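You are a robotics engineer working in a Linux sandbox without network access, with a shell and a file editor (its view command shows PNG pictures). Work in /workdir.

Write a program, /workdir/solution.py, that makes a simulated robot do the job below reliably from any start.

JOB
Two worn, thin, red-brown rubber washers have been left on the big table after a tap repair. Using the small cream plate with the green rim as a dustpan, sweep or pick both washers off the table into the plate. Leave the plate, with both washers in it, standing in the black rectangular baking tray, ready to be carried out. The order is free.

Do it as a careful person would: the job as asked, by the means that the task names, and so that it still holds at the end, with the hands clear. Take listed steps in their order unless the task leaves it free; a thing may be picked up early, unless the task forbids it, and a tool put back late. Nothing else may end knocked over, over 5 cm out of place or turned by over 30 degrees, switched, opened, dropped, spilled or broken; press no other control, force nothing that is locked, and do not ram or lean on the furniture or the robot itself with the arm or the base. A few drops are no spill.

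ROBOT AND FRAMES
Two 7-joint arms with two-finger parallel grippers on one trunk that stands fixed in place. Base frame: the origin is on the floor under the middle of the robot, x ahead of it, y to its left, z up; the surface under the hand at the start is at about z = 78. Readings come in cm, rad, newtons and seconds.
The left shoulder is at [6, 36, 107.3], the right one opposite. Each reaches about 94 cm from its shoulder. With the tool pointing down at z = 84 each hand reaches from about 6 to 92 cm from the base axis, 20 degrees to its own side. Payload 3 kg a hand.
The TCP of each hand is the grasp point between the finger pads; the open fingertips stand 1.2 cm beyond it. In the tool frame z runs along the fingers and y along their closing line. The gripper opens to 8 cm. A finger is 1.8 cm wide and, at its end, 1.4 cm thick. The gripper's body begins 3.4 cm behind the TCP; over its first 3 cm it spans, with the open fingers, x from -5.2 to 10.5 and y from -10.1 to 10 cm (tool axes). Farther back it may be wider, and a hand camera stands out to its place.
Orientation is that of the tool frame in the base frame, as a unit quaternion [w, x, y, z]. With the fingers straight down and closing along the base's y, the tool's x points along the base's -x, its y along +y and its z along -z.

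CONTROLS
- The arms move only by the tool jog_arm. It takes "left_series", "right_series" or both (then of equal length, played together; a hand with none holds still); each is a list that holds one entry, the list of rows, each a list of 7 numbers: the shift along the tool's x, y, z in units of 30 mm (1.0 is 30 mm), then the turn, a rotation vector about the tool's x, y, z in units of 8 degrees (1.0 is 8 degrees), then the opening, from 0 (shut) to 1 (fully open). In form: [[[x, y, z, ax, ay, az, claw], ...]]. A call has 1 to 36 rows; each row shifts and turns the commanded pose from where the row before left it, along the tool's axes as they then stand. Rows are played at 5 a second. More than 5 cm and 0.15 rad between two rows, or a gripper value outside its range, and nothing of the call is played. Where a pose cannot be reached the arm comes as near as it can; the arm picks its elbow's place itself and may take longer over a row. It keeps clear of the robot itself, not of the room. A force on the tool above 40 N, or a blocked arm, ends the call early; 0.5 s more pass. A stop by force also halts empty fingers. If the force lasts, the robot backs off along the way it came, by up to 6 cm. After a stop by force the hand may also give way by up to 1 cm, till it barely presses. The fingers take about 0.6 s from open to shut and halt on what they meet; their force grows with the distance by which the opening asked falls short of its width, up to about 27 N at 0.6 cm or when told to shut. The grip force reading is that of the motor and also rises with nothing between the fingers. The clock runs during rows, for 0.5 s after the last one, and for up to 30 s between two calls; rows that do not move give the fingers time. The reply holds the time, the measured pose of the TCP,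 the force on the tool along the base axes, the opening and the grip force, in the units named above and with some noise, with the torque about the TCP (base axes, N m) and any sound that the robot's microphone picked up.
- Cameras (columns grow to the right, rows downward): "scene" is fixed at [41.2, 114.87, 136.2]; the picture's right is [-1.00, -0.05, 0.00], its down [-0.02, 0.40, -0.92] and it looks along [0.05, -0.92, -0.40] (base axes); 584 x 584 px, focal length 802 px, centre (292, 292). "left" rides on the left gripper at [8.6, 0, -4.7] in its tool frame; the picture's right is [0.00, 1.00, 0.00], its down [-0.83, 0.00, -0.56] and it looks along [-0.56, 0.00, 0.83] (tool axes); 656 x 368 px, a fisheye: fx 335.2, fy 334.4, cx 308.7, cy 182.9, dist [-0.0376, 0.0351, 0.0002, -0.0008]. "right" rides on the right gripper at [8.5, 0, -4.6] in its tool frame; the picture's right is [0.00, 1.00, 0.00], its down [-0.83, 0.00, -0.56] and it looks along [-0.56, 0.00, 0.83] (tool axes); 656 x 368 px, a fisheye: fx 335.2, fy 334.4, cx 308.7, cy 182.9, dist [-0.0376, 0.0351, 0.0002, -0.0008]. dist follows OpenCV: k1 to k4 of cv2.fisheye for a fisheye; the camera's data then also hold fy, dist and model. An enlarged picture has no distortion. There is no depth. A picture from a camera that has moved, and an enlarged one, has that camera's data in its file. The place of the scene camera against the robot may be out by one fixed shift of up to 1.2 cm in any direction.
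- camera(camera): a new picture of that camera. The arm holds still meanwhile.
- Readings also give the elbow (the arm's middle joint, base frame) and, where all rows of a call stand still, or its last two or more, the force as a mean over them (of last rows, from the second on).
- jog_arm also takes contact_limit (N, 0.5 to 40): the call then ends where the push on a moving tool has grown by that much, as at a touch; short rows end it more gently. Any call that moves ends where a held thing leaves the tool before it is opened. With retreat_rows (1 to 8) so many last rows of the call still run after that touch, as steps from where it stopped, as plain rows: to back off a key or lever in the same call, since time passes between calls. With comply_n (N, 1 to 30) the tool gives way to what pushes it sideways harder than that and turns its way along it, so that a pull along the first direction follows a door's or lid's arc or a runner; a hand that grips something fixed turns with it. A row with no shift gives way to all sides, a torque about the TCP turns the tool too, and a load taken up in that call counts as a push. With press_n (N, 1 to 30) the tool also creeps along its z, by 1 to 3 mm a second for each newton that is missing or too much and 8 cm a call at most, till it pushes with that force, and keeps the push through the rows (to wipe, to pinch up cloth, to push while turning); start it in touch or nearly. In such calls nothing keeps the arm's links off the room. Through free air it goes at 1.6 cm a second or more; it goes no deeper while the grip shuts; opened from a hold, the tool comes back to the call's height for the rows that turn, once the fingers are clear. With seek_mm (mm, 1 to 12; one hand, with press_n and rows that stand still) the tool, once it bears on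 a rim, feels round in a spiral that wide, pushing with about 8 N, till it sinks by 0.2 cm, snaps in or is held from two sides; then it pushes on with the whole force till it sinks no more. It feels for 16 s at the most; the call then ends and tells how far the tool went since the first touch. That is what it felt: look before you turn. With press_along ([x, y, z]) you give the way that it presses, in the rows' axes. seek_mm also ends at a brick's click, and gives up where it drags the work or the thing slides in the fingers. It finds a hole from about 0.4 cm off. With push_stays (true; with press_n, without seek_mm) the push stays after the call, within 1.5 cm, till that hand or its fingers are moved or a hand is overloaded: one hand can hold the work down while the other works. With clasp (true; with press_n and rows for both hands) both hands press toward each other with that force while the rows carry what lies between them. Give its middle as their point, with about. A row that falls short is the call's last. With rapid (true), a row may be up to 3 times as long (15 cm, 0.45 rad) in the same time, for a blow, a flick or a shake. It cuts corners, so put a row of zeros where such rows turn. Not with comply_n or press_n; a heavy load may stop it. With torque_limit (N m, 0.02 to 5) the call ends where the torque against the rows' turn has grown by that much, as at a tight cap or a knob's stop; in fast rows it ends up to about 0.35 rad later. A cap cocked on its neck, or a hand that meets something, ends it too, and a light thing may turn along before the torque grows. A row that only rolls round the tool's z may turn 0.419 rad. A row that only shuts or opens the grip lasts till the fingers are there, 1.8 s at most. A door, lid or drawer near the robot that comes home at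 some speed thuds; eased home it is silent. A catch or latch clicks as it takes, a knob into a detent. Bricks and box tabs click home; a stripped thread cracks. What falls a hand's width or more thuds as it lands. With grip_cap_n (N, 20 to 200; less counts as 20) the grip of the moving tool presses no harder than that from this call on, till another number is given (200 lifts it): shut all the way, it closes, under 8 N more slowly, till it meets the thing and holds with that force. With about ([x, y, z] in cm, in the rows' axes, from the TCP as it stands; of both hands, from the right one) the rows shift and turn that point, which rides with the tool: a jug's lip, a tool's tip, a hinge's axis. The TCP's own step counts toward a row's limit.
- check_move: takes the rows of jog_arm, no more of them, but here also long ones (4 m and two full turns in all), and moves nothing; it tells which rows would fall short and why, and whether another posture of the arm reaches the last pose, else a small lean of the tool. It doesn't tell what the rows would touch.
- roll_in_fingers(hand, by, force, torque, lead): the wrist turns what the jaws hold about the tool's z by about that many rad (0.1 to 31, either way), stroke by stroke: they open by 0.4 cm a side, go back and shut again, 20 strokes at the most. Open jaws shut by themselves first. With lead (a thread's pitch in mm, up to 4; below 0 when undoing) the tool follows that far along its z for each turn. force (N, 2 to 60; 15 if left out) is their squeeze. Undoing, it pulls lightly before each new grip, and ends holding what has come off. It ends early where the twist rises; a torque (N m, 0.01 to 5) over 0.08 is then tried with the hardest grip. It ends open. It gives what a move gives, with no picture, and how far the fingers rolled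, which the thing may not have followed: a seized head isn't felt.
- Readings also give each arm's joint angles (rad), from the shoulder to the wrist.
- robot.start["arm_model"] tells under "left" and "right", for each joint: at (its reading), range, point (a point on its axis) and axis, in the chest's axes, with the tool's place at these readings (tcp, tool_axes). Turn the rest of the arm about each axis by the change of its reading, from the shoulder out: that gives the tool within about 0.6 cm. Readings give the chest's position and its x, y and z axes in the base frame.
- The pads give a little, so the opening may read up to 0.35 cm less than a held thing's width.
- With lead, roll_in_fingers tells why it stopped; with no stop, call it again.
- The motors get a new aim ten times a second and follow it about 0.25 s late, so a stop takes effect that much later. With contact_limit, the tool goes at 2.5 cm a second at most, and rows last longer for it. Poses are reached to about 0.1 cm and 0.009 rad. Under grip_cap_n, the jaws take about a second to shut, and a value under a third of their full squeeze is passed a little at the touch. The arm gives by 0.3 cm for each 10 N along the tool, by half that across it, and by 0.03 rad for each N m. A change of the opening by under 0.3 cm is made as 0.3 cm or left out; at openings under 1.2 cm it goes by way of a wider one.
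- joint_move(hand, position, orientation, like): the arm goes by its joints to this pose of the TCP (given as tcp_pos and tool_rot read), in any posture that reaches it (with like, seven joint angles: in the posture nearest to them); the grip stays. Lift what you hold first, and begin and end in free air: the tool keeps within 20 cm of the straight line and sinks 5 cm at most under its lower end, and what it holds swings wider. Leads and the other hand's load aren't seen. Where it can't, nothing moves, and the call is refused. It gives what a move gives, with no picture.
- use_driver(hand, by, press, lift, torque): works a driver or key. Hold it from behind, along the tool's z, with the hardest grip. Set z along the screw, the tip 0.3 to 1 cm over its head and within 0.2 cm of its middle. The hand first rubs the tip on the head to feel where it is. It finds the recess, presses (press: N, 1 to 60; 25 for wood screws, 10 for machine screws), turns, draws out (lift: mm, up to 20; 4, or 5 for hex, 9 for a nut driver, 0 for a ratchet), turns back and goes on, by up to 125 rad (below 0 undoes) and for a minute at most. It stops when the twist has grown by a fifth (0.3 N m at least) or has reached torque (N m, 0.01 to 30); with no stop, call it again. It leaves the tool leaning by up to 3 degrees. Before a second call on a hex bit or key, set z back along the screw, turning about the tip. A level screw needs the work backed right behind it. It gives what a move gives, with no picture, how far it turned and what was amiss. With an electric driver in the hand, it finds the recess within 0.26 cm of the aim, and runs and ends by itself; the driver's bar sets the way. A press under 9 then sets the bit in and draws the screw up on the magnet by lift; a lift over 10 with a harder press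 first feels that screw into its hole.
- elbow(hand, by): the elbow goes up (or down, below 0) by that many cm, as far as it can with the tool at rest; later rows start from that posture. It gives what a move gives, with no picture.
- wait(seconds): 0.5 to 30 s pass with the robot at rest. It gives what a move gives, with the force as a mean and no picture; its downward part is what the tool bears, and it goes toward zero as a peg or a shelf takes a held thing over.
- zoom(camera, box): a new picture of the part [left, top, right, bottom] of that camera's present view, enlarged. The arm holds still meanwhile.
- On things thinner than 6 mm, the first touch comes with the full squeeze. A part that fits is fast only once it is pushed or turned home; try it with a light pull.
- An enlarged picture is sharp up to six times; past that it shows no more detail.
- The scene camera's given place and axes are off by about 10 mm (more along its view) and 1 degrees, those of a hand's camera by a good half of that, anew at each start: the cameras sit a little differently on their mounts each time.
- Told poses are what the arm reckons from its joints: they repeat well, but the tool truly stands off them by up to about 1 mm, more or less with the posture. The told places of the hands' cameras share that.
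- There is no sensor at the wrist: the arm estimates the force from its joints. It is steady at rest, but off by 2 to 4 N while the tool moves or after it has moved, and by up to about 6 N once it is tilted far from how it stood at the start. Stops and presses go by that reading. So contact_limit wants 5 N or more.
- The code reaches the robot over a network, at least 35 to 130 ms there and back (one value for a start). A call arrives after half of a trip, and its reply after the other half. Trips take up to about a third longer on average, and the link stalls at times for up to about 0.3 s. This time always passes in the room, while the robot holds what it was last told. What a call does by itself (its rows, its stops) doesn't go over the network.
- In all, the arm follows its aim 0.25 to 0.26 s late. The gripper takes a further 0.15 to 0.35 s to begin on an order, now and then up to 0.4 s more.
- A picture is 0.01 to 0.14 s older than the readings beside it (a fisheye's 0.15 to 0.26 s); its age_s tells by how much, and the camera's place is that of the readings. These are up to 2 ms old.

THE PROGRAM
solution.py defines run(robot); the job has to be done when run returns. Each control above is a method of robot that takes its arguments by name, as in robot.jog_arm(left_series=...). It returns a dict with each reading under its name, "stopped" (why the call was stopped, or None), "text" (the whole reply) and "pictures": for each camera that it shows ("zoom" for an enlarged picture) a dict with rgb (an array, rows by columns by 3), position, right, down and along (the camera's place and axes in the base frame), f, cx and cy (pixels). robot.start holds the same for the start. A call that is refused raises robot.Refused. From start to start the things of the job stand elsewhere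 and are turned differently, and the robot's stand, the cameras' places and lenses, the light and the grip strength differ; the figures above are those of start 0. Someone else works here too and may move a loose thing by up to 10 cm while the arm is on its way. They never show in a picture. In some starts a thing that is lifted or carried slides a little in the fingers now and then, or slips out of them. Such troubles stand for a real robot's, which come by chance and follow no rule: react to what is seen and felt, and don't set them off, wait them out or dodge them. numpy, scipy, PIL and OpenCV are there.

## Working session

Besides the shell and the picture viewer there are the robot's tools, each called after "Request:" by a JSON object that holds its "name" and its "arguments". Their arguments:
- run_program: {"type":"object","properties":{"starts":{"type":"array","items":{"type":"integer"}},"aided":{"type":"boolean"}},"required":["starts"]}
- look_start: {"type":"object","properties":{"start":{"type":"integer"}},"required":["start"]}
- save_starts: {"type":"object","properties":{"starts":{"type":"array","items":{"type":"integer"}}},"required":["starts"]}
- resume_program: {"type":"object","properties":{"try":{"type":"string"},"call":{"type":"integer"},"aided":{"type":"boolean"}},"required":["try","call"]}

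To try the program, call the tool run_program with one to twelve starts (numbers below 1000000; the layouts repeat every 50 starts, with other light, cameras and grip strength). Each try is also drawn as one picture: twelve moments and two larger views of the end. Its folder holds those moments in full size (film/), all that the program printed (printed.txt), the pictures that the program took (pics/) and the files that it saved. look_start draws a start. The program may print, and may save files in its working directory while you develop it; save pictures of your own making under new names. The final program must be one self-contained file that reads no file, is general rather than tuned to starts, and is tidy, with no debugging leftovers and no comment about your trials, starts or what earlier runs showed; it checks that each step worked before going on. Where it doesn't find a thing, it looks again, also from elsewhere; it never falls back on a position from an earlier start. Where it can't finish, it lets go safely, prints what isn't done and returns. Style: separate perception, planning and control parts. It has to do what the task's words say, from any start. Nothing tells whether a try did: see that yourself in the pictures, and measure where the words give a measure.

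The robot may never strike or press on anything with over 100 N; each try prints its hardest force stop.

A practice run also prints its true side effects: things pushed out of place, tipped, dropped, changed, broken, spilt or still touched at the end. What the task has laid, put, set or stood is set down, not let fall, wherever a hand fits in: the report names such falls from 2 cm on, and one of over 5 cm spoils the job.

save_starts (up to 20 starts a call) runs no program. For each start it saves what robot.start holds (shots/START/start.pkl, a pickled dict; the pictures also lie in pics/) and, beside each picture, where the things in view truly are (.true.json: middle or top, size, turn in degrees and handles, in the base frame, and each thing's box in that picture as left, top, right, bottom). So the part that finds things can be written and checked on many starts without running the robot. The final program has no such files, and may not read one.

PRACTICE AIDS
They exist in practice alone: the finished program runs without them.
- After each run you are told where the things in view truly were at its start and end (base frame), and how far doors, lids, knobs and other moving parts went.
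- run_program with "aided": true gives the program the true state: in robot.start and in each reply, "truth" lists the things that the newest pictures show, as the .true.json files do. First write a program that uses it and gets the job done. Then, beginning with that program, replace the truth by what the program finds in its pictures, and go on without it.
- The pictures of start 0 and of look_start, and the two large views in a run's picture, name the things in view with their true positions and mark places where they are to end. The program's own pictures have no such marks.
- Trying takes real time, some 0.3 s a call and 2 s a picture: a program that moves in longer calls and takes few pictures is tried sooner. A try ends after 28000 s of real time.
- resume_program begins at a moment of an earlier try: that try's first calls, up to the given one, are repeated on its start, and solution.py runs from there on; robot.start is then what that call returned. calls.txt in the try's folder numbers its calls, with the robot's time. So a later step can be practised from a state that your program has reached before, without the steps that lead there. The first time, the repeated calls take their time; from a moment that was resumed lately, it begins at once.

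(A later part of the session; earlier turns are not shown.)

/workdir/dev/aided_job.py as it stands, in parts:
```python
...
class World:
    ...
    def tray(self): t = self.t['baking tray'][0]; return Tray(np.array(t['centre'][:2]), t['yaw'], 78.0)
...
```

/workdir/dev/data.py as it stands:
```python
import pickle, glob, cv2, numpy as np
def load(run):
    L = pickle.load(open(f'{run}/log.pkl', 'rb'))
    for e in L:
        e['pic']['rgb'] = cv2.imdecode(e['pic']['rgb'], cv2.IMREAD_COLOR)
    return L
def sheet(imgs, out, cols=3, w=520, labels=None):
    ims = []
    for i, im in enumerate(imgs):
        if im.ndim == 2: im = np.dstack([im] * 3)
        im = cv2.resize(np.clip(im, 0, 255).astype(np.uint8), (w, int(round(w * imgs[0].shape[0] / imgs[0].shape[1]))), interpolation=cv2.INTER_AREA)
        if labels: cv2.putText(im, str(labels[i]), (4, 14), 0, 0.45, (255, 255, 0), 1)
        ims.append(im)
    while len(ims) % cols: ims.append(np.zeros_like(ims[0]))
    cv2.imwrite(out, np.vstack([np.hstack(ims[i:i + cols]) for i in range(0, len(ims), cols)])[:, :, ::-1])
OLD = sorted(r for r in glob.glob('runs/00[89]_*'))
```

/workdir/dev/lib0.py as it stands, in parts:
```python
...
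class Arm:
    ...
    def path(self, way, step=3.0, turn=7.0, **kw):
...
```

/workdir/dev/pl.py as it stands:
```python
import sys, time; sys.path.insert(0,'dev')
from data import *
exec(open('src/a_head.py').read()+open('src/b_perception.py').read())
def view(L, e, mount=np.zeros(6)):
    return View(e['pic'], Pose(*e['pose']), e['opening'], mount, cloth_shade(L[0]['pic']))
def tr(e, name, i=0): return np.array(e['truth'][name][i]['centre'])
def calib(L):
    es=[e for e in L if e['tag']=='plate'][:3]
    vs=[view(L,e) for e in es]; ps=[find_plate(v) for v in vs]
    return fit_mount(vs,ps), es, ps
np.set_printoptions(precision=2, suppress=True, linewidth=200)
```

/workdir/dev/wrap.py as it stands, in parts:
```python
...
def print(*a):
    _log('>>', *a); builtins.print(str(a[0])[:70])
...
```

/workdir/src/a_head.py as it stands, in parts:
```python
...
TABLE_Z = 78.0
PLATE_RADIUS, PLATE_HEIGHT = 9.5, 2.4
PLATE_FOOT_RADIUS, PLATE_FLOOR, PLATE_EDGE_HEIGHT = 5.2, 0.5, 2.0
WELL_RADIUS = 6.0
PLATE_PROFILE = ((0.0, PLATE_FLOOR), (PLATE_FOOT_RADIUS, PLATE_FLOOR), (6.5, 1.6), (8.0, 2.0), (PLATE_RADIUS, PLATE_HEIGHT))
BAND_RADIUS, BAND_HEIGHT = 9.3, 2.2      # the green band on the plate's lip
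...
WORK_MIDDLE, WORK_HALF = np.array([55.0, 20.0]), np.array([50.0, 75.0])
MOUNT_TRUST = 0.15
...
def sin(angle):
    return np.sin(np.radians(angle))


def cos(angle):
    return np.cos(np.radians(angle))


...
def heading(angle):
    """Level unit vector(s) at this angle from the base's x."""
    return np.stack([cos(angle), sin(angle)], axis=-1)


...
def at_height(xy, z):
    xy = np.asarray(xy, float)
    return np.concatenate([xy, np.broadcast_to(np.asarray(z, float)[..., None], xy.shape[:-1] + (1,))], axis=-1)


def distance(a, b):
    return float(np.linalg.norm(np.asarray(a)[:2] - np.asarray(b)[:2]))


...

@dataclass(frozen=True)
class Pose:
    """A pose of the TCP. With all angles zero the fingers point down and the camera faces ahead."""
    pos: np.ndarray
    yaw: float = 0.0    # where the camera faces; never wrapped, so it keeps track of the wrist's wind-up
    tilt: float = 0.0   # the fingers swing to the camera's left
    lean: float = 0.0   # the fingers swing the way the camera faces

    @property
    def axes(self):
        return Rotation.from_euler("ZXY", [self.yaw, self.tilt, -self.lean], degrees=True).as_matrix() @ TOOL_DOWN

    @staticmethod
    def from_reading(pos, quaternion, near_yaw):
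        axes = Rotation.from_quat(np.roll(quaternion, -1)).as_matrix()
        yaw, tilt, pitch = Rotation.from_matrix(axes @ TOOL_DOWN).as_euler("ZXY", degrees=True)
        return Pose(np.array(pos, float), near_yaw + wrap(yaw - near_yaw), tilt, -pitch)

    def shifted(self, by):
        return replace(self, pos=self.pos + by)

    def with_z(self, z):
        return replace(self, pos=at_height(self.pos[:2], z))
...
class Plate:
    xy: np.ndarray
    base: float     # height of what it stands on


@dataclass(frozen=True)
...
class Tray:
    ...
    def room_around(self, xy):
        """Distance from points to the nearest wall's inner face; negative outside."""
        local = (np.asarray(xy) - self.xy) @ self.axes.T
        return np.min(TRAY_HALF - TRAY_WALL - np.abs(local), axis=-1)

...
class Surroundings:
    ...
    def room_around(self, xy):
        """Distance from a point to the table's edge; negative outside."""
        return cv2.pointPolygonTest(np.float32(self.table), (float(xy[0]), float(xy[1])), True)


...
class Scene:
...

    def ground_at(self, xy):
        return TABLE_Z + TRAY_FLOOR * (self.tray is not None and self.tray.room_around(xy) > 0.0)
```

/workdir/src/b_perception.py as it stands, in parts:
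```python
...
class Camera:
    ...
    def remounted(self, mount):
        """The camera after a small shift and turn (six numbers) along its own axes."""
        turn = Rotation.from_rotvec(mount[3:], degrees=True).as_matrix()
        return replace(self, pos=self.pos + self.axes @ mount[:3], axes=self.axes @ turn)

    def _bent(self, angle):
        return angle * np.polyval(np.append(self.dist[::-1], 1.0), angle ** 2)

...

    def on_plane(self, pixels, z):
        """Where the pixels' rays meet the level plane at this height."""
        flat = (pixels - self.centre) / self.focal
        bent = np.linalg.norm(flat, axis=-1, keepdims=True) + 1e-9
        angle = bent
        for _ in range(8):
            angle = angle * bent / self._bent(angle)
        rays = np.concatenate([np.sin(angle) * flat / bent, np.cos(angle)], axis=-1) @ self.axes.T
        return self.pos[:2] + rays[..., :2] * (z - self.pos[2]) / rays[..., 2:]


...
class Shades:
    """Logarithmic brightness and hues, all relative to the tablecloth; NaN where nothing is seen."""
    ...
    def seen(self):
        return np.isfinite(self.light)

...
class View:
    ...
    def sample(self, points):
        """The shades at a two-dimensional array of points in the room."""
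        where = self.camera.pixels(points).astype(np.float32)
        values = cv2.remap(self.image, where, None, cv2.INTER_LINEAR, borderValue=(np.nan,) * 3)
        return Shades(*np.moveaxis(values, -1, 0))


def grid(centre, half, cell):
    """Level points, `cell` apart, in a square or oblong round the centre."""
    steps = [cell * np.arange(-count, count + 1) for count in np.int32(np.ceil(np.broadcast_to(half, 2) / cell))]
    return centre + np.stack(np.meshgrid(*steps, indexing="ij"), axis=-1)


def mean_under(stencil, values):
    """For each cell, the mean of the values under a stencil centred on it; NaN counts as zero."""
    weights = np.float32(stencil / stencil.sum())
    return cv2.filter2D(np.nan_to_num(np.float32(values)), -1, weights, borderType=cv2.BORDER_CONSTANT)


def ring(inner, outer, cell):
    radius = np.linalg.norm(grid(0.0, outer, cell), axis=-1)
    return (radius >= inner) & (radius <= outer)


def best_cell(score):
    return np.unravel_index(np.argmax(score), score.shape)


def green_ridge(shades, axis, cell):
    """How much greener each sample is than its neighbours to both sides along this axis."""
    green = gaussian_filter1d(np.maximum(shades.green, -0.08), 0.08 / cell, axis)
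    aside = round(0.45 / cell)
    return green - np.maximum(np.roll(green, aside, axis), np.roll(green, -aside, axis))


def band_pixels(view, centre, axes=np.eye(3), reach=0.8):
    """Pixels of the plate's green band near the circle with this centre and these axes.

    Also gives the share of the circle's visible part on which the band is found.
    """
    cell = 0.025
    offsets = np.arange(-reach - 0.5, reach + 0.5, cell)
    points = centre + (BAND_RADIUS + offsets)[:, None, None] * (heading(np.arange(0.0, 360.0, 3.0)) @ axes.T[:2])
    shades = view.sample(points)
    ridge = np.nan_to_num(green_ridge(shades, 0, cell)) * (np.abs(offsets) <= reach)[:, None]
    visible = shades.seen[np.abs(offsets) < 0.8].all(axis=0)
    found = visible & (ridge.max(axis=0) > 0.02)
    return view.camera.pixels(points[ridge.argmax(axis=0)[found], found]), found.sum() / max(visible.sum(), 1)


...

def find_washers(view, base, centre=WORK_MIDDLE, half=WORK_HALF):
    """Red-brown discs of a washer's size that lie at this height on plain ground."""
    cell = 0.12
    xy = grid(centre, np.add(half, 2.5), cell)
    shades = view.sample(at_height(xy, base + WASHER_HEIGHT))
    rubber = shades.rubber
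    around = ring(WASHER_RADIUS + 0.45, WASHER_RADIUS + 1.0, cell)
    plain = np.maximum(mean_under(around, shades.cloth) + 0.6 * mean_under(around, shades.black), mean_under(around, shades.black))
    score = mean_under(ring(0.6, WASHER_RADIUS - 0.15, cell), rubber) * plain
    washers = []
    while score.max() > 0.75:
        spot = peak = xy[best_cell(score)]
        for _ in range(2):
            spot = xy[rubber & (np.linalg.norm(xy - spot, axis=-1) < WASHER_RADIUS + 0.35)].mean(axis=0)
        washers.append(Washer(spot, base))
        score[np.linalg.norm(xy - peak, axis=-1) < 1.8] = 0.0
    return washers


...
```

```bash
cd /workdir; cut -c1-230 runs/014_start5/log.txt | sed -n '14,200p'
```

```text
20 look_from/travel/move t39 p[42.0, 40.0, 120.1] w8.0 F[0, -1, 0] q[2.1, -0.0, 1.8, -0.1]  
22 look/keep/picture t40 p[42.0, 40.0, 120.1] w8.0 F[0, -1, 0] q[2.1, -0.0, 1.8, -0.1]  
23 look_from/travel/move t44 p[50.0, 8.0, 120.0] w8.0 F[-1, -1, 0] q[1.6, 0.1, 1.8, 0.5]  
25 look/keep/picture t45 p[50.0, 8.0, 120.0] w8.0 F[-1, -1, 0] q[1.6, 0.1, 1.8, 0.5]  
26 look_from/travel/move t49 p[35.8, -8.9, 102.0] w8.0 F[0, 0, 0] q[2.2, -0.0, 0.9, 0.0]  
28 look/keep/picture t50 p[35.8, -8.9, 102.0] w8.0 F[0, 0, 0] q[2.2, -0.0, 0.9, 0.0]  
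29 reach_for_washer/travel/set_opening t53 p[35.8, -8.9, 102.0] w4.2 F[0, 0, 0] q[2.2, -0.0, 0.9, 0.0]  
31 reach_for_washer/travel/move t56 p[45.6, 2.1, 93.1] w4.2 F[0, -1, 0] q[2.3, -0.1, 0.7, -0.5]  
32 reach_for_washer/travel/move t57 p[45.5, 2.1, 91.3] w4.2 F[0, 0, 0] q[2.3, -0.1, 0.7, -0.5]  
34 look/keep/picture t58 p[45.6, 2.1, 91.3] w4.2 F[0, 0, 0] q[2.3, -0.1, 0.7, -0.5]  
35 reach_for_washer/travel/move t61 p[45.5, 1.9, 82.5] w4.2 F[-1, -1, 0] q[2.3, -0.3, 0.5, -0.3]  
37 look/keep/picture t62 p[45.5, 1.9, 82.5] w4.2 F[-1, -1, 0] q[2.3, -0.3, 0.5, -0.3]  
38 fetch_washer/move t63 p[45.6, 1.8, 82.5] w4.2 F[0, -1, 0] q[2.3, -0.3, 0.5, -0.3]  
39 fetch_washer/feel_down/move t65 p[45.6, 1.8, 80.0] w4.2 F[1, -1, 1] q[2.3, -0.3, 0.4, -0.3]  
41 fetch_washer/feel_down t69 p[45.5, 1.8, 79.3] w4.2 F[0, -1, 0] q[2.3, -0.3, 0.4, -0.3]  !! stopped in row 12 (left hand): the force on the tool changed by as much as was asked; the 
42 fetch_washer/set_opening t70 p[45.5, 1.8, 79.3] w2.26 F[0, -1, 0] q[2.3, -0.3, 0.4, -0.3] washer(60.5,2.7,78.1)/0 washer(45.5,1.9,78.2)/0 
44 fetch_washer/move t73 p[45.6, 1.8, 82.7] w2.26 F[0, -1, 0] q[2.3, -0.3, 0.5, -0.3] washer(60.5,2.7,78.1)/0 washer(45.6,1.9,81.7)/0 
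45 fetch_washer/move t77 p[41.3, -16.5, 82.7] w2.26 F[0, -1, 0] q[1.9, -0.4, 0.7, -0.3] washer(60.5,2.7,78.1)/0 washer(41.3,-16.4,81.7)/0 
47 look/keep/picture t78 p[41.3, -16.5, 82.7] w2.26 F[0, -1, 0] q[1.9, -0.4, 0.7, -0.3]  
48 fetch_washer/feel_down/move t80 p[41.4, -16.5, 80.5] w2.26 F[-1, -1, 0] q[1.9, -0.4, 0.7, -0.3] washer(60.5,2.7,78.1)/0 washer(41.4,-16.4,79.4)/0 
49 fetch_washer/feel_down/settle t82 p[41.4, -16.5, 80.5] w2.26 F[0, -1, 0] q[1.9, -0.4, 0.7, -0.3] washer(60.5,2.7,78.1)/0 washer(41.4,-16.4,79.5)/0 
50 fetch_washer/feel_down t84 p[41.3, -16.5, 79.8] w2.26 F[0, -1, 1] q[1.9, -0.4, 0.6, -0.3] washer(60.5,2.7,78.1)/0 washer(41.4,-16.4,78.7)/0 !! stopped in row 11 (left hand): the force on the tool changed by as much as was asked
51 fetch_washer/set_opening t86 p[41.3, -16.5, 79.8] w2.96 F[0, -1, 1] q[1.9, -0.4, 0.6, -0.3]  
52 fetch_washer/set_opening/settle t87 p[41.3, -16.5, 79.8] w2.96 F[0, -1, 1] q[1.9, -0.4, 0.6, -0.3] washer(60.5,2.7,78.1)/0 washer(41.4,-16.4,78.6)/0 
53 look_from/travel/move t90 p[41.3, -16.6, 93.0] w2.96 F[1, -1, 0] q[1.9, -0.3, 0.9, -0.4]  
54 look_from/travel/set_opening t92 p[41.4, -16.5, 93.0] w8.0 F[1, -1, 0] q[1.9, -0.3, 0.9, -0.4]  
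56 look_from/travel/move t95 p[35.8, -8.8, 102.0] w8.0 F[1, -1, 0] q[2.2, -0.0, 0.9, 0.0]  
58 look/keep/picture t96 p[35.8, -8.8, 102.0] w8.0 F[1, -1, 0] q[2.2, -0.0, 0.9, 0.0]  
59 reach_for_washer/travel/set_opening t98 p[35.8, -8.8, 102.0] w4.2 F[1, -1, 0] q[2.2, -0.0, 0.9, 0.0]  
61 reach_for_washer/travel/move t102 p[60.4, 2.8, 93.0] w4.2 F[0, 0, 1] q[1.9, -0.2, 0.9, -1.3]  
62 reach_for_washer/travel/move t104 p[60.5, 2.8, 91.3] w4.2 F[-1, 0, -1] q[1.9, -0.2, 0.8, -1.3]  
64 look/keep/picture t105 p[60.5, 2.8, 91.3] w4.2 F[-1, 0, -1] q[1.9, -0.2, 0.8, -1.3]  
65 reach_for_washer/travel/move t107 p[60.4, 2.5, 82.4] w4.2 F[0, 0, 1] q[1.9, -0.3, 0.7, -1.2]  
67 look/keep/picture t108 p[60.4, 2.6, 82.5] w4.2 F[0, 0, 1] q[1.9, -0.3, 0.7, -1.2]  
68 fetch_washer/move t110 p[60.3, 2.5, 82.5] w4.2 F[0, -1, 1] q[1.9, -0.3, 0.7, -1.2]  
69 fetch_washer/feel_down/move t112 p[60.3, 2.5, 79.9] w4.2 F[0, 0, 1] q[1.8, -0.3, 0.6, -1.2]  
71 fetch_washer/feel_down t116 p[60.4, 2.5, 79.3] w4.2 F[0, 0, 1] q[1.8, -0.3, 0.6, -1.2]  !! stopped in row 13 (left hand): the force on the tool changed by as much as was asked; the 
72 fetch_washer/set_opening t118 p[60.4, 2.5, 79.3] w2.24 F[0, 0, 0] q[1.8, -0.3, 0.6, -1.2] washer(60.5,2.7,78.2)/0 washer(41.4,-16.4,78.6)/0 
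74 fetch_washer/move t120 p[60.4, 2.4, 82.8] w2.24 F[-1, 0, 0] q[1.9, -0.3, 0.7, -1.2] washer(60.5,2.6,81.7)/0 washer(41.4,-16.4,78.6)/0 
75 fetch_washer/move t126 p[41.7, -13.2, 82.7] w2.24 F[-1, -1, 0] q[2.0, -0.2, 0.6, -0.4] washer(41.7,-12.9,81.7)/0 washer(41.4,-16.4,78.6)/0 
77 look/keep/picture t127 p[41.7, -13.2, 82.8] w2.24 F[-1, -1, 0] q[2.0, -0.2, 0.6, -0.4]  
78 fetch_washer/feel_down/move t129 p[41.7, -13.1, 80.4] w2.24 F[0, -1, 1] q[2.0, -0.3, 0.6, -0.4] washer(41.7,-12.9,79.4)/0 washer(41.4,-16.4,78.6)/0 
80 fetch_washer/feel_down t133 p[41.7, -13.2, 79.7] w2.24 F[-1, 0, 2] q[2.0, -0.3, 0.6, -0.4] washer(41.8,-12.9,78.7)/0 washer(41.4,-16.4,78.6)/0 !! stopped in row 13 (left hand): the force on the tool changed by as much as was as
81 fetch_washer/set_opening t134 p[41.8, -13.2, 79.7] w3.25 F[0, -1, 0] q[2.0, -0.3, 0.6, -0.4] washer(41.8,-12.9,78.6)/0 washer(41.4,-16.4,78.6)/0 !! stopped in row 1 (left hand): the force on the tool passed its limit at 40 N (t
>> Setback: stopped in row 1 (left hand): the force on the tool passed its limit at 40 N (the readings are from after the stop); the commanded pose is now the measured one.
82 recover/move t137 p[41.8, -13.2, 93.0] w3.02 F[1, -1, -1] q[2.0, -0.2, 0.8, -0.5] washer(41.7,-12.9,78.6)/0 washer(41.4,-16.4,78.6)/0 
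83 look_from/travel/set_opening t139 p[41.7, -13.2, 93.0] w8.0 F[1, -1, -1] q[2.0, -0.2, 0.8, -0.5]  
85 look_from/travel/move t142 p[35.8, -8.9, 102.0] w8.0 F[0, -1, -2] q[2.2, -0.0, 0.9, 0.0]  
87 look/keep/picture t143 p[35.8, -8.9, 102.0] w8.0 F[0, -1, -2] q[2.2, -0.0, 0.9, 0.0]  
88 look_from/travel/move t148 p[70.8, 14.0, 114.0] w8.0 F[0, -1, 0] q[1.3, -0.0, 1.4, 0.0]  
90 look/keep/picture t149 p[70.8, 14.0, 114.0] w8.0 F[0, -1, 0] q[1.3, -0.0, 1.4, 0.0]  
91 move_plate/reach_for_plate/can_follow t149 p[70.8, 14.0, 114.0] w8.0 F[0, -1, 0] q[1.3, -0.0, 1.4, 0.0]  !!  | every row is in reach
92 reach_for_plate/travel/set_opening t151 p[70.8, 14.0, 114.0] w6.5 F[0, -1, 0] q[1.3, -0.0, 1.4, 0.0]  
94 reach_for_plate/travel/move t157 p[32.9, -14.0, 93.0] w6.5 F[0, -1, 1] q[2.2, -0.3, 0.7, -0.4]  
95 reach_for_plate/travel/move t160 p[32.9, -14.0, 82.9] w6.5 F[-1, 0, -1] q[2.2, -0.4, 0.5, -0.3]  
97 look/keep/picture t161 p[32.9, -14.0, 82.8] w6.5 F[-1, 0, -1] q[2.2, -0.4, 0.5, -0.3]  
98 move_plate/take_plate/move t162 p[32.9, -14.0, 82.8] w6.5 F[-1, 0, -1] q[2.2, -0.4, 0.5, -0.3]  
99 take_plate/feel_down/move t164 p[32.8, -14.0, 80.3] w6.5 F[0, 0, 0] q[2.2, -0.4, 0.5, -0.3]  
101 move_plate/take_plate/feel_down t168 p[32.8, -14.0, 79.6] w6.5 F[0, -1, 2] q[2.2, -0.4, 0.5, -0.3]  !! stopped in row 12 (left hand): the force on the tool changed by as much as was asked; the 
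102 move_plate/take_plate/move t170 p[34.2, -14.3, 79.6] w6.59 F[-6, 2, 4] q[2.1, -0.4, 0.5, -0.3] plate(40.0,-14.9,79.2)/0 washer(41.8,-12.9,78.7)/0 washer(41.5,-16.4,78.7)/0 
103 move_plate/take_plate/move_while_opening t173 p[32.8, -14.2, 80.0] w3.25 F[2, -1, 3] q[2.2, -0.5, 0.4, -0.2] plate(39.6,-14.9,79.4)/3 washer(41.4,-12.9,78.8)/3 washer(41.1,-16.4,78.8)/3 
104 move_plate/take_plate/set_opening t179 p[32.7, -14.2, 80.2] w2.68 F[-2, 0, 8] q[2.2, -0.5, 0.4, -0.2] plate(39.6,-14.9,79.5)/4 washer(41.4,-12.9,78.9)/4 washer(41.1,-16.4,78.9)/4 
106 move_plate/take_plate/move t186 p[34.4, -14.3, 83.1] w0.57 F[0, 0, -1] q[2.2, -1.2, 0.4, 0.5] plate(40.6,-15.0,80.9)/19 washer(42.4,-13.1,79.8)/19 washer(42.0,-16.6,79.7)/19 
107 move_plate/take_plate/move t187 p[34.4, -14.2, 86.7] w0.55 F[1, 0, -2] q[2.2, -1.1, 0.5, 0.4] plate(40.5,-15.0,84.4)/20 washer(42.3,-13.0,83.2)/20 washer(41.9,-16.5,83.2)/20 
108 keep/picture/settle t188 p[34.3, -14.2, 86.7] w0.55 F[1, 0, -3] q[2.2, -1.1, 0.5, 0.4] plate(40.5,-15.0,84.3)/20 
109 look/keep/picture t188 p[34.3, -14.2, 86.7] w0.55 F[1, 0, -3] q[2.2, -1.1, 0.5, 0.4]  
110 move_plate/move t191 p[39.3, -8.6, 86.7] w0.55 F[0, 0, -2] q[2.3, -1.2, 0.4, 0.4] plate(45.6,-9.2,84.4)/20 washer(47.3,-7.2,83.3)/20 washer(47.0,-10.7,83.2)/20 
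111 keep/picture/settle t192 p[39.3, -8.6, 86.7] w0.55 F[0, 0, -2] q[2.3, -1.2, 0.4, 0.4] washer(47.3,-7.2,83.2)/20 washer(46.9,-10.7,83.2)/20 
112 look/keep/picture t192 p[39.3, -8.6, 86.7] w0.55 F[0, 0, -2] q[2.3, -1.2, 0.4, 0.4]  
113 move_plate/move t194 p[44.6, -3.4, 86.7] w0.55 F[0, 0, -2] q[2.3, -1.3, 0.3, 0.4] plate(50.9,-3.9,84.3)/20 washer(52.6,-1.9,83.2)/20 washer(52.3,-5.4,83.2)/20 
114 keep/picture/settle t195 p[44.6, -3.4, 86.7] w0.55 F[0, 0, -1] q[2.3, -1.3, 0.3, 0.4] plate(50.8,-3.9,84.4)/20 washer(52.5,-1.9,83.2)/20 washer(52.3,-5.4,83.2)/20 
115 look/keep/picture t195 p[44.6, -3.4, 86.7] w0.55 F[0, 0, -1] q[2.3, -1.3, 0.3, 0.4]  
116 move_plate/move t198 p[50.4, 1.0, 86.7] w0.55 F[0, 0, -2] q[2.3, -1.3, 0.2, 0.3] plate(56.6,0.6,84.4)/20 washer(58.3,2.7,83.2)/20 washer(58.1,-0.8,83.2)/20 
117 keep/picture/settle t199 p[50.4, 1.0, 86.7] w0.55 F[0, 0, -2] q[2.3, -1.4, 0.2, 0.3] washer(58.2,2.7,83.3)/20 washer(58.1,-0.8,83.2)/20 
118 look/keep/picture t199 p[50.4, 1.0, 86.7] w0.55 F[0, 0, -2] q[2.3, -1.4, 0.2, 0.3]  
119 move_plate/move t201 p[56.7, 4.4, 86.7] w0.55 F[1, 0, -2] q[2.2, -1.3, 0.1, 0.2] plate(62.9,4.1,84.4)/20 washer(64.5,6.2,83.2)/20 washer(64.4,2.7,83.2)/20 
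121 look/keep/picture t202 p[56.6, 4.4, 86.7] w0.55 F[1, 0, -2] q[2.2, -1.3, 0.1, 0.2]  
122 move_plate/move t204 p[63.5, 6.7, 86.7] w0.57 F[0, 0, -2] q[2.1, -1.1, 0.1, -0.1] plate(69.7,6.6,84.3)/20 washer(71.3,8.7,83.2)/20 washer(71.3,5.2,83.2)/20 
123 keep/picture/settle t205 p[63.5, 6.7, 86.7] w0.55 F[0, 0, -2] q[2.1, -1.1, 0.1, -0.1] plate(69.7,6.6,84.4)/20 washer(71.3,8.7,83.2)/20 washer(71.2,5.2,83.2)/20 
124 look/keep/picture t205 p[63.5, 6.7, 86.7] w0.55 F[0, 0, -2] q[2.1, -1.1, 0.1, -0.1]  
125 move_plate/move t208 p[70.8, 8.2, 86.7] w0.57 F[1, 0, -2] q[1.9, -0.9, 0.2, -0.3] plate(77.1,8.1,84.4)/20 washer(78.6,10.3,83.2)/20 washer(78.6,6.7,83.2)/20 
126 keep/picture/settle t209 p[70.8, 8.2, 86.8] w0.55 F[0, 0, -3] q[1.9, -0.9, 0.2, -0.3] plate(77.0,8.1,84.4)/20 washer(78.6,10.3,83.3)/20 washer(78.6,6.8,83.2)/20 
127 look/keep/picture t209 p[70.8, 8.2, 86.8] w0.55 F[0, 0, -3] q[1.9, -0.9, 0.2, -0.3] washer(78.6,10.3,83.3)/20 washer(78.6,6.7,83.2)/20 
128 move_plate/move t211 p[78.4, 9.2, 86.8] w0.57 F[1, 0, -3] q[1.6, -0.7, 0.3, -0.6] plate(84.6,9.3,84.4)/20 washer(86.2,11.5,83.3)/20 washer(86.2,8.0,83.2)/20 
129 keep/picture/settle t212 p[78.4, 9.2, 86.8] w0.57 F[1, 0, -3] q[1.6, -0.7, 0.3, -0.6] washer(86.1,11.5,83.3)/20 washer(86.2,7.9,83.2)/20 
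130 look/keep/picture t212 p[78.4, 9.2, 86.8] w0.57 F[1, 0, -3] q[1.6, -0.7, 0.3, -0.6]  
131 move_plate/put_plate_down/move t218 p[77.7, 9.1, 82.6] w1.12 F[2, 0, 8] q[1.5, -0.6, 0.5, -0.8] plate(84.2,9.3,80.9)/15 washer(85.8,11.4,79.9)/15 washer(85.9,7.9,79.9)/15 
132 move_plate/put_plate_down/move_while_opening t222 p[76.5, 9.2, 80.2] w5.55 F[0, -1, 0] q[1.3, -0.4, 0.8, -1.0] plate(83.9,9.2,79.6)/0 washer(85.7,11.4,79.0)/0 washer(85.8,7.9,79.0)/0 
134 move_plate/put_plate_down/move t227 p[76.4, 9.2, 84.2] w5.55 F[1, 0, 0] q[1.4, -0.4, 0.9, -1.0]  
135 look_from/travel/move t229 p[76.4, 9.2, 93.0] w5.55 F[-1, 0, -1] q[1.3, -0.4, 1.0, -1.0]  
136 look_from/travel/set_opening t230 p[76.4, 9.2, 93.0] w7.94 F[-1, 0, -1] q[1.3, -0.4, 1.0, -1.0]  
138 look_from/travel/move t235 p[76.0, 12.0, 102.1] w7.94 F[0, -2, 0] q[1.2, -0.1, 1.2, 0.1]  
140 look/keep/picture t236 p[76.0, 12.0, 102.1] w7.94 F[0, -2, 0] q[1.2, -0.1, 1.2, 0.1]  
141 look_from/travel/move t238 p[70.7, 13.9, 114.0] w7.94 F[0, 0, 0] q[1.3, -0.1, 1.4, 0.0]  
143 look/keep/picture t240 p[70.7, 13.9, 114.0] w7.94 F[-1, -1, -1] q[1.3, -0.1, 1.4, 0.0]  
>> Done: the plate stands in the tray with both washers in it.
```

```bash
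cd /workdir; cut -c1-250 runs/014_start0/log.txt | grep -n "take_plate\|move_plate\|>>" | head -50
```

```text
52:>> Setback: stopped in row 21 (left hand): the held thing left the tool; the commanded pose is now the measured one.
59:85 move_plate/reach_for_plate/can_follow t140 p[59.6, 20.2, 114.0] w7.98 F[-1, 0, -2] q[1.9, 0.0, 1.2, 0.0]  !!  | every row is in reach
64:92 move_plate/take_plate/move t152 p[42.4, -17.5, 82.9] w6.47 F[2, 0, 0] q[1.8, -0.2, 0.7, 0.2]  
65:93 take_plate/feel_down/move t154 p[42.4, -17.4, 80.3] w6.47 F[0, -1, 0] q[1.8, -0.2, 0.6, 0.2]  
66:95 move_plate/take_plate/feel_down t158 p[42.5, -17.5, 79.6] w6.47 F[-2, -1, 1] q[1.8, -0.2, 0.6, 0.2]  !! stopped in row 11 (left hand): the force on the tool changed by as much as was asked; the 
67:96 move_plate/take_plate/move t160 p[41.6, -18.2, 79.6] w6.58 F[3, 4, 5] q[1.8, -0.2, 0.6, 0.2]  
68:97 move_plate/take_plate/move_while_opening t163 p[42.6, -17.4, 80.0] w3.18 F[-2, -2, 1] q[1.8, -0.1, 0.6, 0.1] plate(37.3,-21.5,79.4)/3 washer(35.3,-19.9,78.9)/3 washer(42.9,-21.1,79.6)/30 
69:98 move_plate/take_plate/set_opening t169 p[42.8, -17.4, 80.3] w2.45 F[0, 1, 7] q[1.8, -0.1, 0.6, 0.1] plate(37.3,-21.6,79.6)/4 washer(35.3,-19.9,79.0)/4 washer(42.9,-21.2,79.9)/31 
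70:100 move_plate/take_plate/move t176 p[41.4, -18.3, 83.1] w0.45 F[-1, 2, -1] q[1.8, 0.2, 0.7, -0.3] plate(36.6,-22.3,80.9)/20 washer(34.5,-20.6,80.1)/20 washer(41.1,-22.2,81.6)/20 
71:101 move_plate/take_plate/move t178 p[41.4, -18.3, 86.6] w0.45 F[1, 0, -5] q[1.8, 0.2, 0.8, -0.2] plate(36.6,-22.2,84.3)/20 washer(34.5,-20.6,83.5)/20 washer(41.1,-22.1,85.1)/20 
73:104 move_plate/move t181 p[45.6, -12.1, 86.8] w0.66 F[-1, -2, 2] q[1.9, 0.3, 0.8, -0.3] plate(40.5,-16.8,81.9)/30 washer(36.5,-17.1,79.5)/30 washer(39.3,-20.5,79.3)/30 
75:107 move_plate/move t185 p[50.1, -5.9, 86.7] w0.66 F[-3, 0, 1] q[1.9, 0.3, 0.8, -0.4] plate(45.3,-11.0,81.9)/29 washer(41.4,-11.7,79.4)/29 washer(44.2,-14.7,79.3)/29 
77:110 move_plate/move t188 p[54.7, 0.0, 86.6] w0.66 F[-2, 0, -1] q[1.9, 0.3, 0.9, -0.4] plate(50.2,-5.3,81.8)/29 washer(46.4,-6.4,79.4)/29 washer(49.1,-9.0,79.3)/29 
80:113 move_plate/move t192 p[59.5, 5.7, 86.7] w0.66 F[-2, 0, 1] q[1.8, 0.3, 0.9, -0.5] plate(55.4,0.0,81.8)/29 washer(51.8,-1.5,79.3)/29 washer(54.3,-3.7,79.2)/29 
82:116 move_plate/move t195 p[64.7, 11.0, 86.6] w0.66 F[-1, 0, -1] q[1.7, 0.3, 1.0, -0.5] plate(60.9,5.1,81.8)/29 washer(57.4,3.3,79.3)/29 washer(60.0,1.3,79.2)/29 
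84:119 move_plate/move t198 p[70.0, 16.0, 86.6] w0.94 F[-4, -3, 2] q[1.5, 0.2, 1.1, -0.5] plate(65.9,9.5,82.9)/20 tray(74.2,17.2,79.2)/0 washer(62.4,7.1,81.0)/20 washer(64.6,5.5,80.9)/20 
86:122 move_plate/move t201 p[75.5, 21.1, 86.6] w0.98 F[0, 1, 0] q[1.3, 0.2, 1.2, -0.5] plate(71.5,14.6,82.9)/20 tray(74.3,17.3,79.2)/0 washer(68.1,12.1,81.0)/20 washer(70.0,10.6,80.7)/20 
89:125 move_plate/put_plate_down/move t208 p[76.0, 21.7, 82.4] w2.03 F[-2, -2, 11] q[1.3, 0.1, 1.1, -0.4] plate(71.8,14.8,80.6)/7 washer(68.3,11.9,79.7)/7 washer(70.2,10.5,79.6)/7 
90:126 move_plate/put_plate_down/move_while_opening t212 p[76.6, 22.8, 80.3] w5.56 F[2, -1, 8] q[1.4, -0.1, 0.9, -0.3] plate(72.3,14.6,81.3)/21 washer(69.3,12.1,82.1)/21 washer(71.2,10.7,82.3)/21 
91:127 move_plate/put_plate_down/settle t213 p[76.6, 22.8, 80.3] w5.56 F[1, -1, 8] q[1.4, -0.1, 0.9, -0.3] plate(72.3,14.6,81.4)/21 washer(69.3,12.1,82.2)/21 washer(71.2,10.7,82.3)/21 
92:128 move_plate/put_plate_down/move t217 p[76.4, 22.8, 83.8] w5.56 F[0, 0, -3] q[1.4, -0.1, 0.9, -0.3] plate(72.1,14.1,79.7)/1 washer(69.2,11.5,79.2)/1 washer(71.1,10.1,79.2)/1 
103:144 move_plate/reach_for_plate/can_follow t234 p[61.2, 21.2, 113.8] w7.98 F[1, -2, -2] q[1.9, -0.0, 1.3, -0.0]  !!  | every row is in reach
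108:>> Setback: the plate is not where it was.
115:160 move_plate/reach_for_plate/can_follow t255 p[61.1, 21.3, 113.7] w7.98 F[2, 0, -1] q[1.9, -0.0, 1.2, -0.0]  !!  | every row is in reach
120:>> Setback: the plate is not where it was.
127:176 move_plate/reach_for_plate/can_follow t276 p[61.2, 21.2, 113.7] w7.98 F[-2, 0, -1] q[1.9, -0.0, 1.2, -0.0]  !!  | every row is in reach
132:>> Setback: the plate is not where it was.
139:192 move_plate/reach_for_plate/can_follow t297 p[61.2, 21.2, 113.7] w7.98 F[0, -1, -3] q[1.9, -0.0, 1.3, -0.0]  !!  | every row is in reach
144:>> Setback: the plate is not where it was.
151:208 move_plate/reach_for_plate/can_follow t318 p[61.2, 21.2, 113.8] w7.98 F[0, 0, -3] q[1.9, 0.0, 1.3, -0.0]  !!  | every row is in reach
156:>> Setback: the plate is not where it was.
163:224 move_plate/reach_for_plate/can_follow t338 p[61.2, 21.2, 113.7] w7.98 F[1, -3, -1] q[1.9, 0.0, 1.2, -0.0]  !!  | every row is in reach
168:>> Setback: the plate is not where it was.
175:240 move_plate/reach_for_plate/can_follow t360 p[61.2, 21.2, 113.8] w7.98 F[2, -2, -3] q[1.9, 0.0, 1.3, -0.0]  !!  | every row is in reach
180:>> Setback: the plate is not where it was.
187:256 move_plate/reach_for_plate/can_follow t380 p[61.2, 21.2, 113.7] w7.98 F[1, -1, -3] q[1.9, -0.0, 1.3, -0.0]  !!  | every row is in reach
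192:>> Setback: the plate is not where it was.
194:>> Not done.
```

```bash
cd /workdir; cat > dev/show.py <<'E'
import sys; sys.path.insert(0,'dev')
from data import *
ims=[];lab=[]
for a in sys.argv[2:]:
    r,ns=a.split(':'); L=load('runs/'+r)
    for e in L:
        if (ns[0].isdigit() and any(int(x.split('-')[0])<=e['n']<=int(x.split('-')[-1]) for x in ns.split(','))) or e['tag']==ns:
            ims.append(e['pic']['rgb']); lab.append(f"{r} {e['n']} {e['tag']}")
sheet(ims,'dev/t.png',int(sys.argv[1]),1560//int(sys.argv[1]),lab)
E
python dev/show.py 3 014_start5:109,118,124,127,130 014_start0:103,106,118,121,124,134,150
```

```text
(no output)
```

View /workdir/dev/t.png

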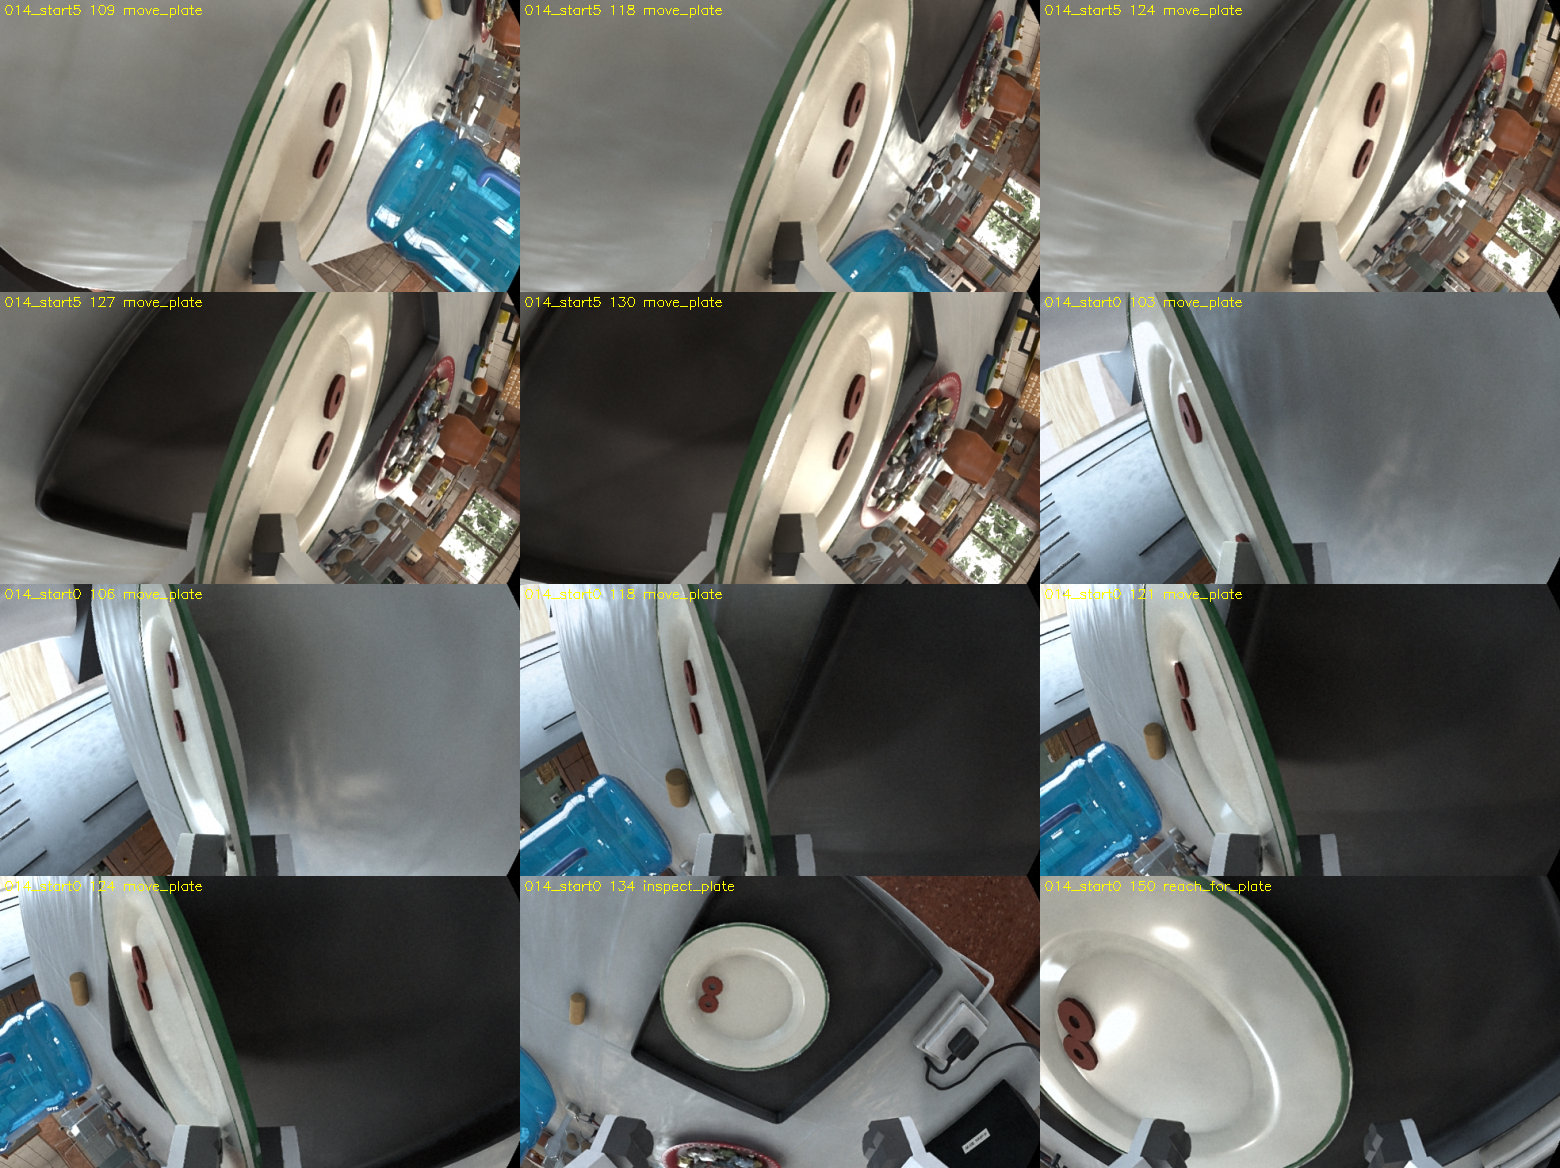

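```bash
cd /workdir; python - <<'E'
h=open('src/a_head.py').read()
h=h.replace('''    base: float     # height of what it stands on

''','''    base: float     # height of the middle of its foot
    slope: tuple = (0.0, 0.0)   # the level part of its axis, which points downhill

    @property
    def axes(self):
        return Rotation.from_rotvec([-self.slope[1], self.slope[0], 0.0]).as_matrix()

    @property
    def band_centre(self):
        return at_height(self.xy, self.base) + BAND_HEIGHT * self.axes[:, 2]

    @property
    def is_level(self):
        return np.linalg.norm(self.slope) < sin(3.0)

    def surface(self, xy):
        """Height of the plate's upper face at this place."""
        offset = xy - self.xy
        return self.base + np.interp(np.linalg.norm(offset), *zip(*PLATE_PROFILE)) - offset @ self.slope

''')
h=h.replace("(PLATE_FOOT_RADIUS, PLATE_FLOOR), (6.5, 1.6),","(4.7, PLATE_FLOOR), (5.5, 1.0), (6.5, 1.6),")
h=h.replace('''    def ground_at(self, xy):''','''    @property
    def plate_is_perched(self):
        """Whether the plate leans on something or lies across the tray's wall."""
        outside = self.tray.room_around(self.plate.xy) < -PLATE_RADIUS
        return not (self.plate.is_level and (outside or self.plate_in_tray))

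    def ground_at(self, xy):''')
open('src/a_head.py','w').write(h)

s=open('src/b_perception.py').read()
a=s.index("    def on_plane"); b=s.index("@dataclass(frozen=True)\nclass Shades")
s=s[:a]+'''    def on_plane(self, pixels, point, normal):
        """Where the pixels' rays meet the plane through this point."""
        flat = (pixels - self.centre) / self.focal
        bent = np.linalg.norm(flat, axis=-1, keepdims=True) + 1e-9
        angle = bent
        for _ in range(8):
            angle = angle * bent / self._bent(angle)
        rays = np.concatenate([np.sin(angle) * flat / bent, np.cos(angle)], axis=-1) @ self.axes.T
        return self.pos + rays * ((point - self.pos) @ normal / (rays @ normal))[..., None]


'''+s[b:]
a=s.index("def band_pixels"); b=s.index("def find_washers")
s=s[:a]+'''def band_pixels(view, plate, reach=0.8):
    """Pixels of the green band within reach of where this plate would have it.

    Also gives the share of the band's visible part on which it is found.
    """
    cell = 0.025
    offsets = np.arange(-reach - 0.5, reach + 0.5, cell)
    spokes = heading(np.arange(0.0, 360.0, 3.0)) @ plate.axes.T[:2]
    points = plate.band_centre + (BAND_RADIUS + offsets)[:, None, None] * spokes
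    shades = view.sample(points)
    ridge = np.nan_to_num(green_ridge(shades, 0, cell)) * (np.abs(offsets) <= reach)[:, None]
    visible = shades.seen[np.abs(offsets) < 0.8].all(axis=0)
    found = visible & (ridge.max(axis=0) > 0.02)
    return view.camera.pixels(points[ridge.argmax(axis=0)[found], found]), found.sum() / max(visible.sum(), 1)


def band_misfit(camera, pixels, plate):
    centre = plate.band_centre
    return np.linalg.norm(camera.on_plane(pixels, centre, plate.axes[:, 2]) - centre, axis=-1) - BAND_RADIUS


def fit_plate(view, guess, level=True):
    """The plate near the guess, if its band is seen and is round. Finding its slope wants all of it in view."""
    def plate_of(values):
        return Plate(values[:2], values[2], (0.0, 0.0) if level else tuple(values[3:]))

    values = np.array([*guess.xy, guess.base, *guess.slope][:3 if level else 5])
    for reach in (1.6, 0.6) if level else (2.2, 1.6, 1.2, 0.6):
        pixels, share = band_pixels(view, plate_of(values), reach)
        if len(pixels) < (32 if level else 60):
            return None
        fit = least_squares(lambda v: band_misfit(view.camera, pixels, plate_of(v)), values, loss="cauchy", f_scale=0.15)
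        values = fit.x
    is_round = share * np.mean(np.abs(fit.fun) < 0.15) > 0.6
    return plate_of(values) if is_round and abs(values[2] - guess.base) < 3.5 else None


def find_plate(view, level=True):
    """The plate, anywhere in view."""
    cell = 0.2
    xy = grid(WORK_MIDDLE, WORK_HALF, cell)
    shades = view.sample(at_height(xy, TABLE_Z + BAND_HEIGHT))
    ridge = np.clip(np.fmax(green_ridge(shades, 0, cell), green_ridge(shades, 1, cell)), 0.0, 0.06)
    score = mean_under(ring(BAND_RADIUS - 0.5, BAND_RADIUS + 0.5, cell), ridge) * mean_under(ring(0.0, 8.5, cell), shades.cloth)
    return fit_plate(view, Plate(xy[best_cell(score)], TABLE_Z), level)


def fit_mount(views, plates):
    """The camera's shift and turn on its mount that makes these views of one plate agree.

    Gives the mount, the plate and the typical misfit that is left.
    """
    bands = [band_pixels(view, plate)[0] for view, plate in zip(views, plates)]

    def misfit(values):
        mount, plate = values[:6], Plate(values[6:8], values[8])
        errors = [band_misfit(view.told.remounted(mount), pixels, plate) for view, pixels in zip(views, bands)]
        return np.concatenate(errors + [mount * MOUNT_TRUST, [plate.base - TABLE_Z]])

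    start = np.concatenate([np.zeros(6), plates[-1].xy, [TABLE_Z]])
    fit = least_squares(misfit, least_squares(misfit, start).x, loss="soft_l1", f_scale=0.05)
    return fit.x[:6], Plate(fit.x[6:8], fit.x[8]), float(np.percentile(np.abs(fit.fun), 75))


def band_shift(before, after):
    """By how many pixels the near part of a held plate's band has moved between two views."""
    def band(view):
        green = np.uint8(Shades(*np.moveaxis(view.image, -1, 0)).green > 0.15)
        return cv2.morphologyEx(green, cv2.MORPH_OPEN, np.ones((3, 3), np.uint8))

    _, labels, stats, _ = cv2.connectedComponentsWithStats(band(before))
    longest = labels == 1 + np.argmax(stats[1:, cv2.CC_STAT_HEIGHT]) if len(stats) > 1 else labels == 0
    return float(np.percentile(cv2.distanceTransform(1 - band(after), cv2.DIST_L2, 3)[longest], 75))


'''+s[b:]
open('src/b_perception.py','w').write(s)
E
cat > dev/evb.py <<'E'
exec(open('dev/pl.py').read())
for r in sys.argv[1:]:
    L=load(r); ref=None; o=[]
    for e in L:
        if e['mount'] is None: continue
        v=view(L,e,e['mount']); t=e['truth']['small plate'][0]
        if e['tag'] in('move_plate','carry_plate','take_plate'):
            if ref is None or e['tag']=='take_plate': ref=v
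            o.append(f"{e['n']}:{band_shift(ref,v):.0f}/φ{t['tilt']}")
        if e['tag']=='inspect_plate':
            p=find_plate(v,False)
            o.append(f"[{e['n']} "+('None' if p is None else f"e{distance(p.xy+1.2*np.array(p.slope),t['centre']):.2f} z{p.base+1.2-t['centre'][2]:.1f} s{np.degrees(np.linalg.norm(p.slope)):.1f}")+f"/{t['tilt']}]")
    print(r[5:],' '.join(o))
E
python dev/evb.py runs/014_start0 runs/014_start5
```

```text
014_start0 [28 e0.07 z-0.0 s0.0/0] [58 e0.14 z-0.0 s0.1/0] [81 e0.14 z-0.0 s0.0/0] 103:0/φ20 106:32/φ30 109:31/φ29 112:31/φ29 115:31/φ29 118:31/φ29 121:26/φ20 124:23/φ20 [134 e0.14 z-0.0 s0.5/1] [140 e0.14 z-0.0 s0.3/1] [156 e0.17 z-0.0 s0.5/1] [172 e0.15 z-0.0 s0.5/1] [188 e0.16 z-0.0 s0.3/1] [204 e0.16 z0.0 s0.6/1] [220 e0.17 z-0.0 s0.5/1] [236 e0.16 z-0.0 s0.7/1] [252 e0.16 z-0.0 s0.7/1]
014_start5 [28 e0.12 z-0.0 s0.1/0] [58 e0.10 z-0.0 s0.0/0] [87 e0.07 z-0.0 s0.1/0] 109:0/φ20 112:0/φ20 115:0/φ20 118:0/φ20 121:0/φ20 124:0/φ20 127:0/φ20 130:0/φ20 [140 e0.13 z0.0 s0.2/0]
```

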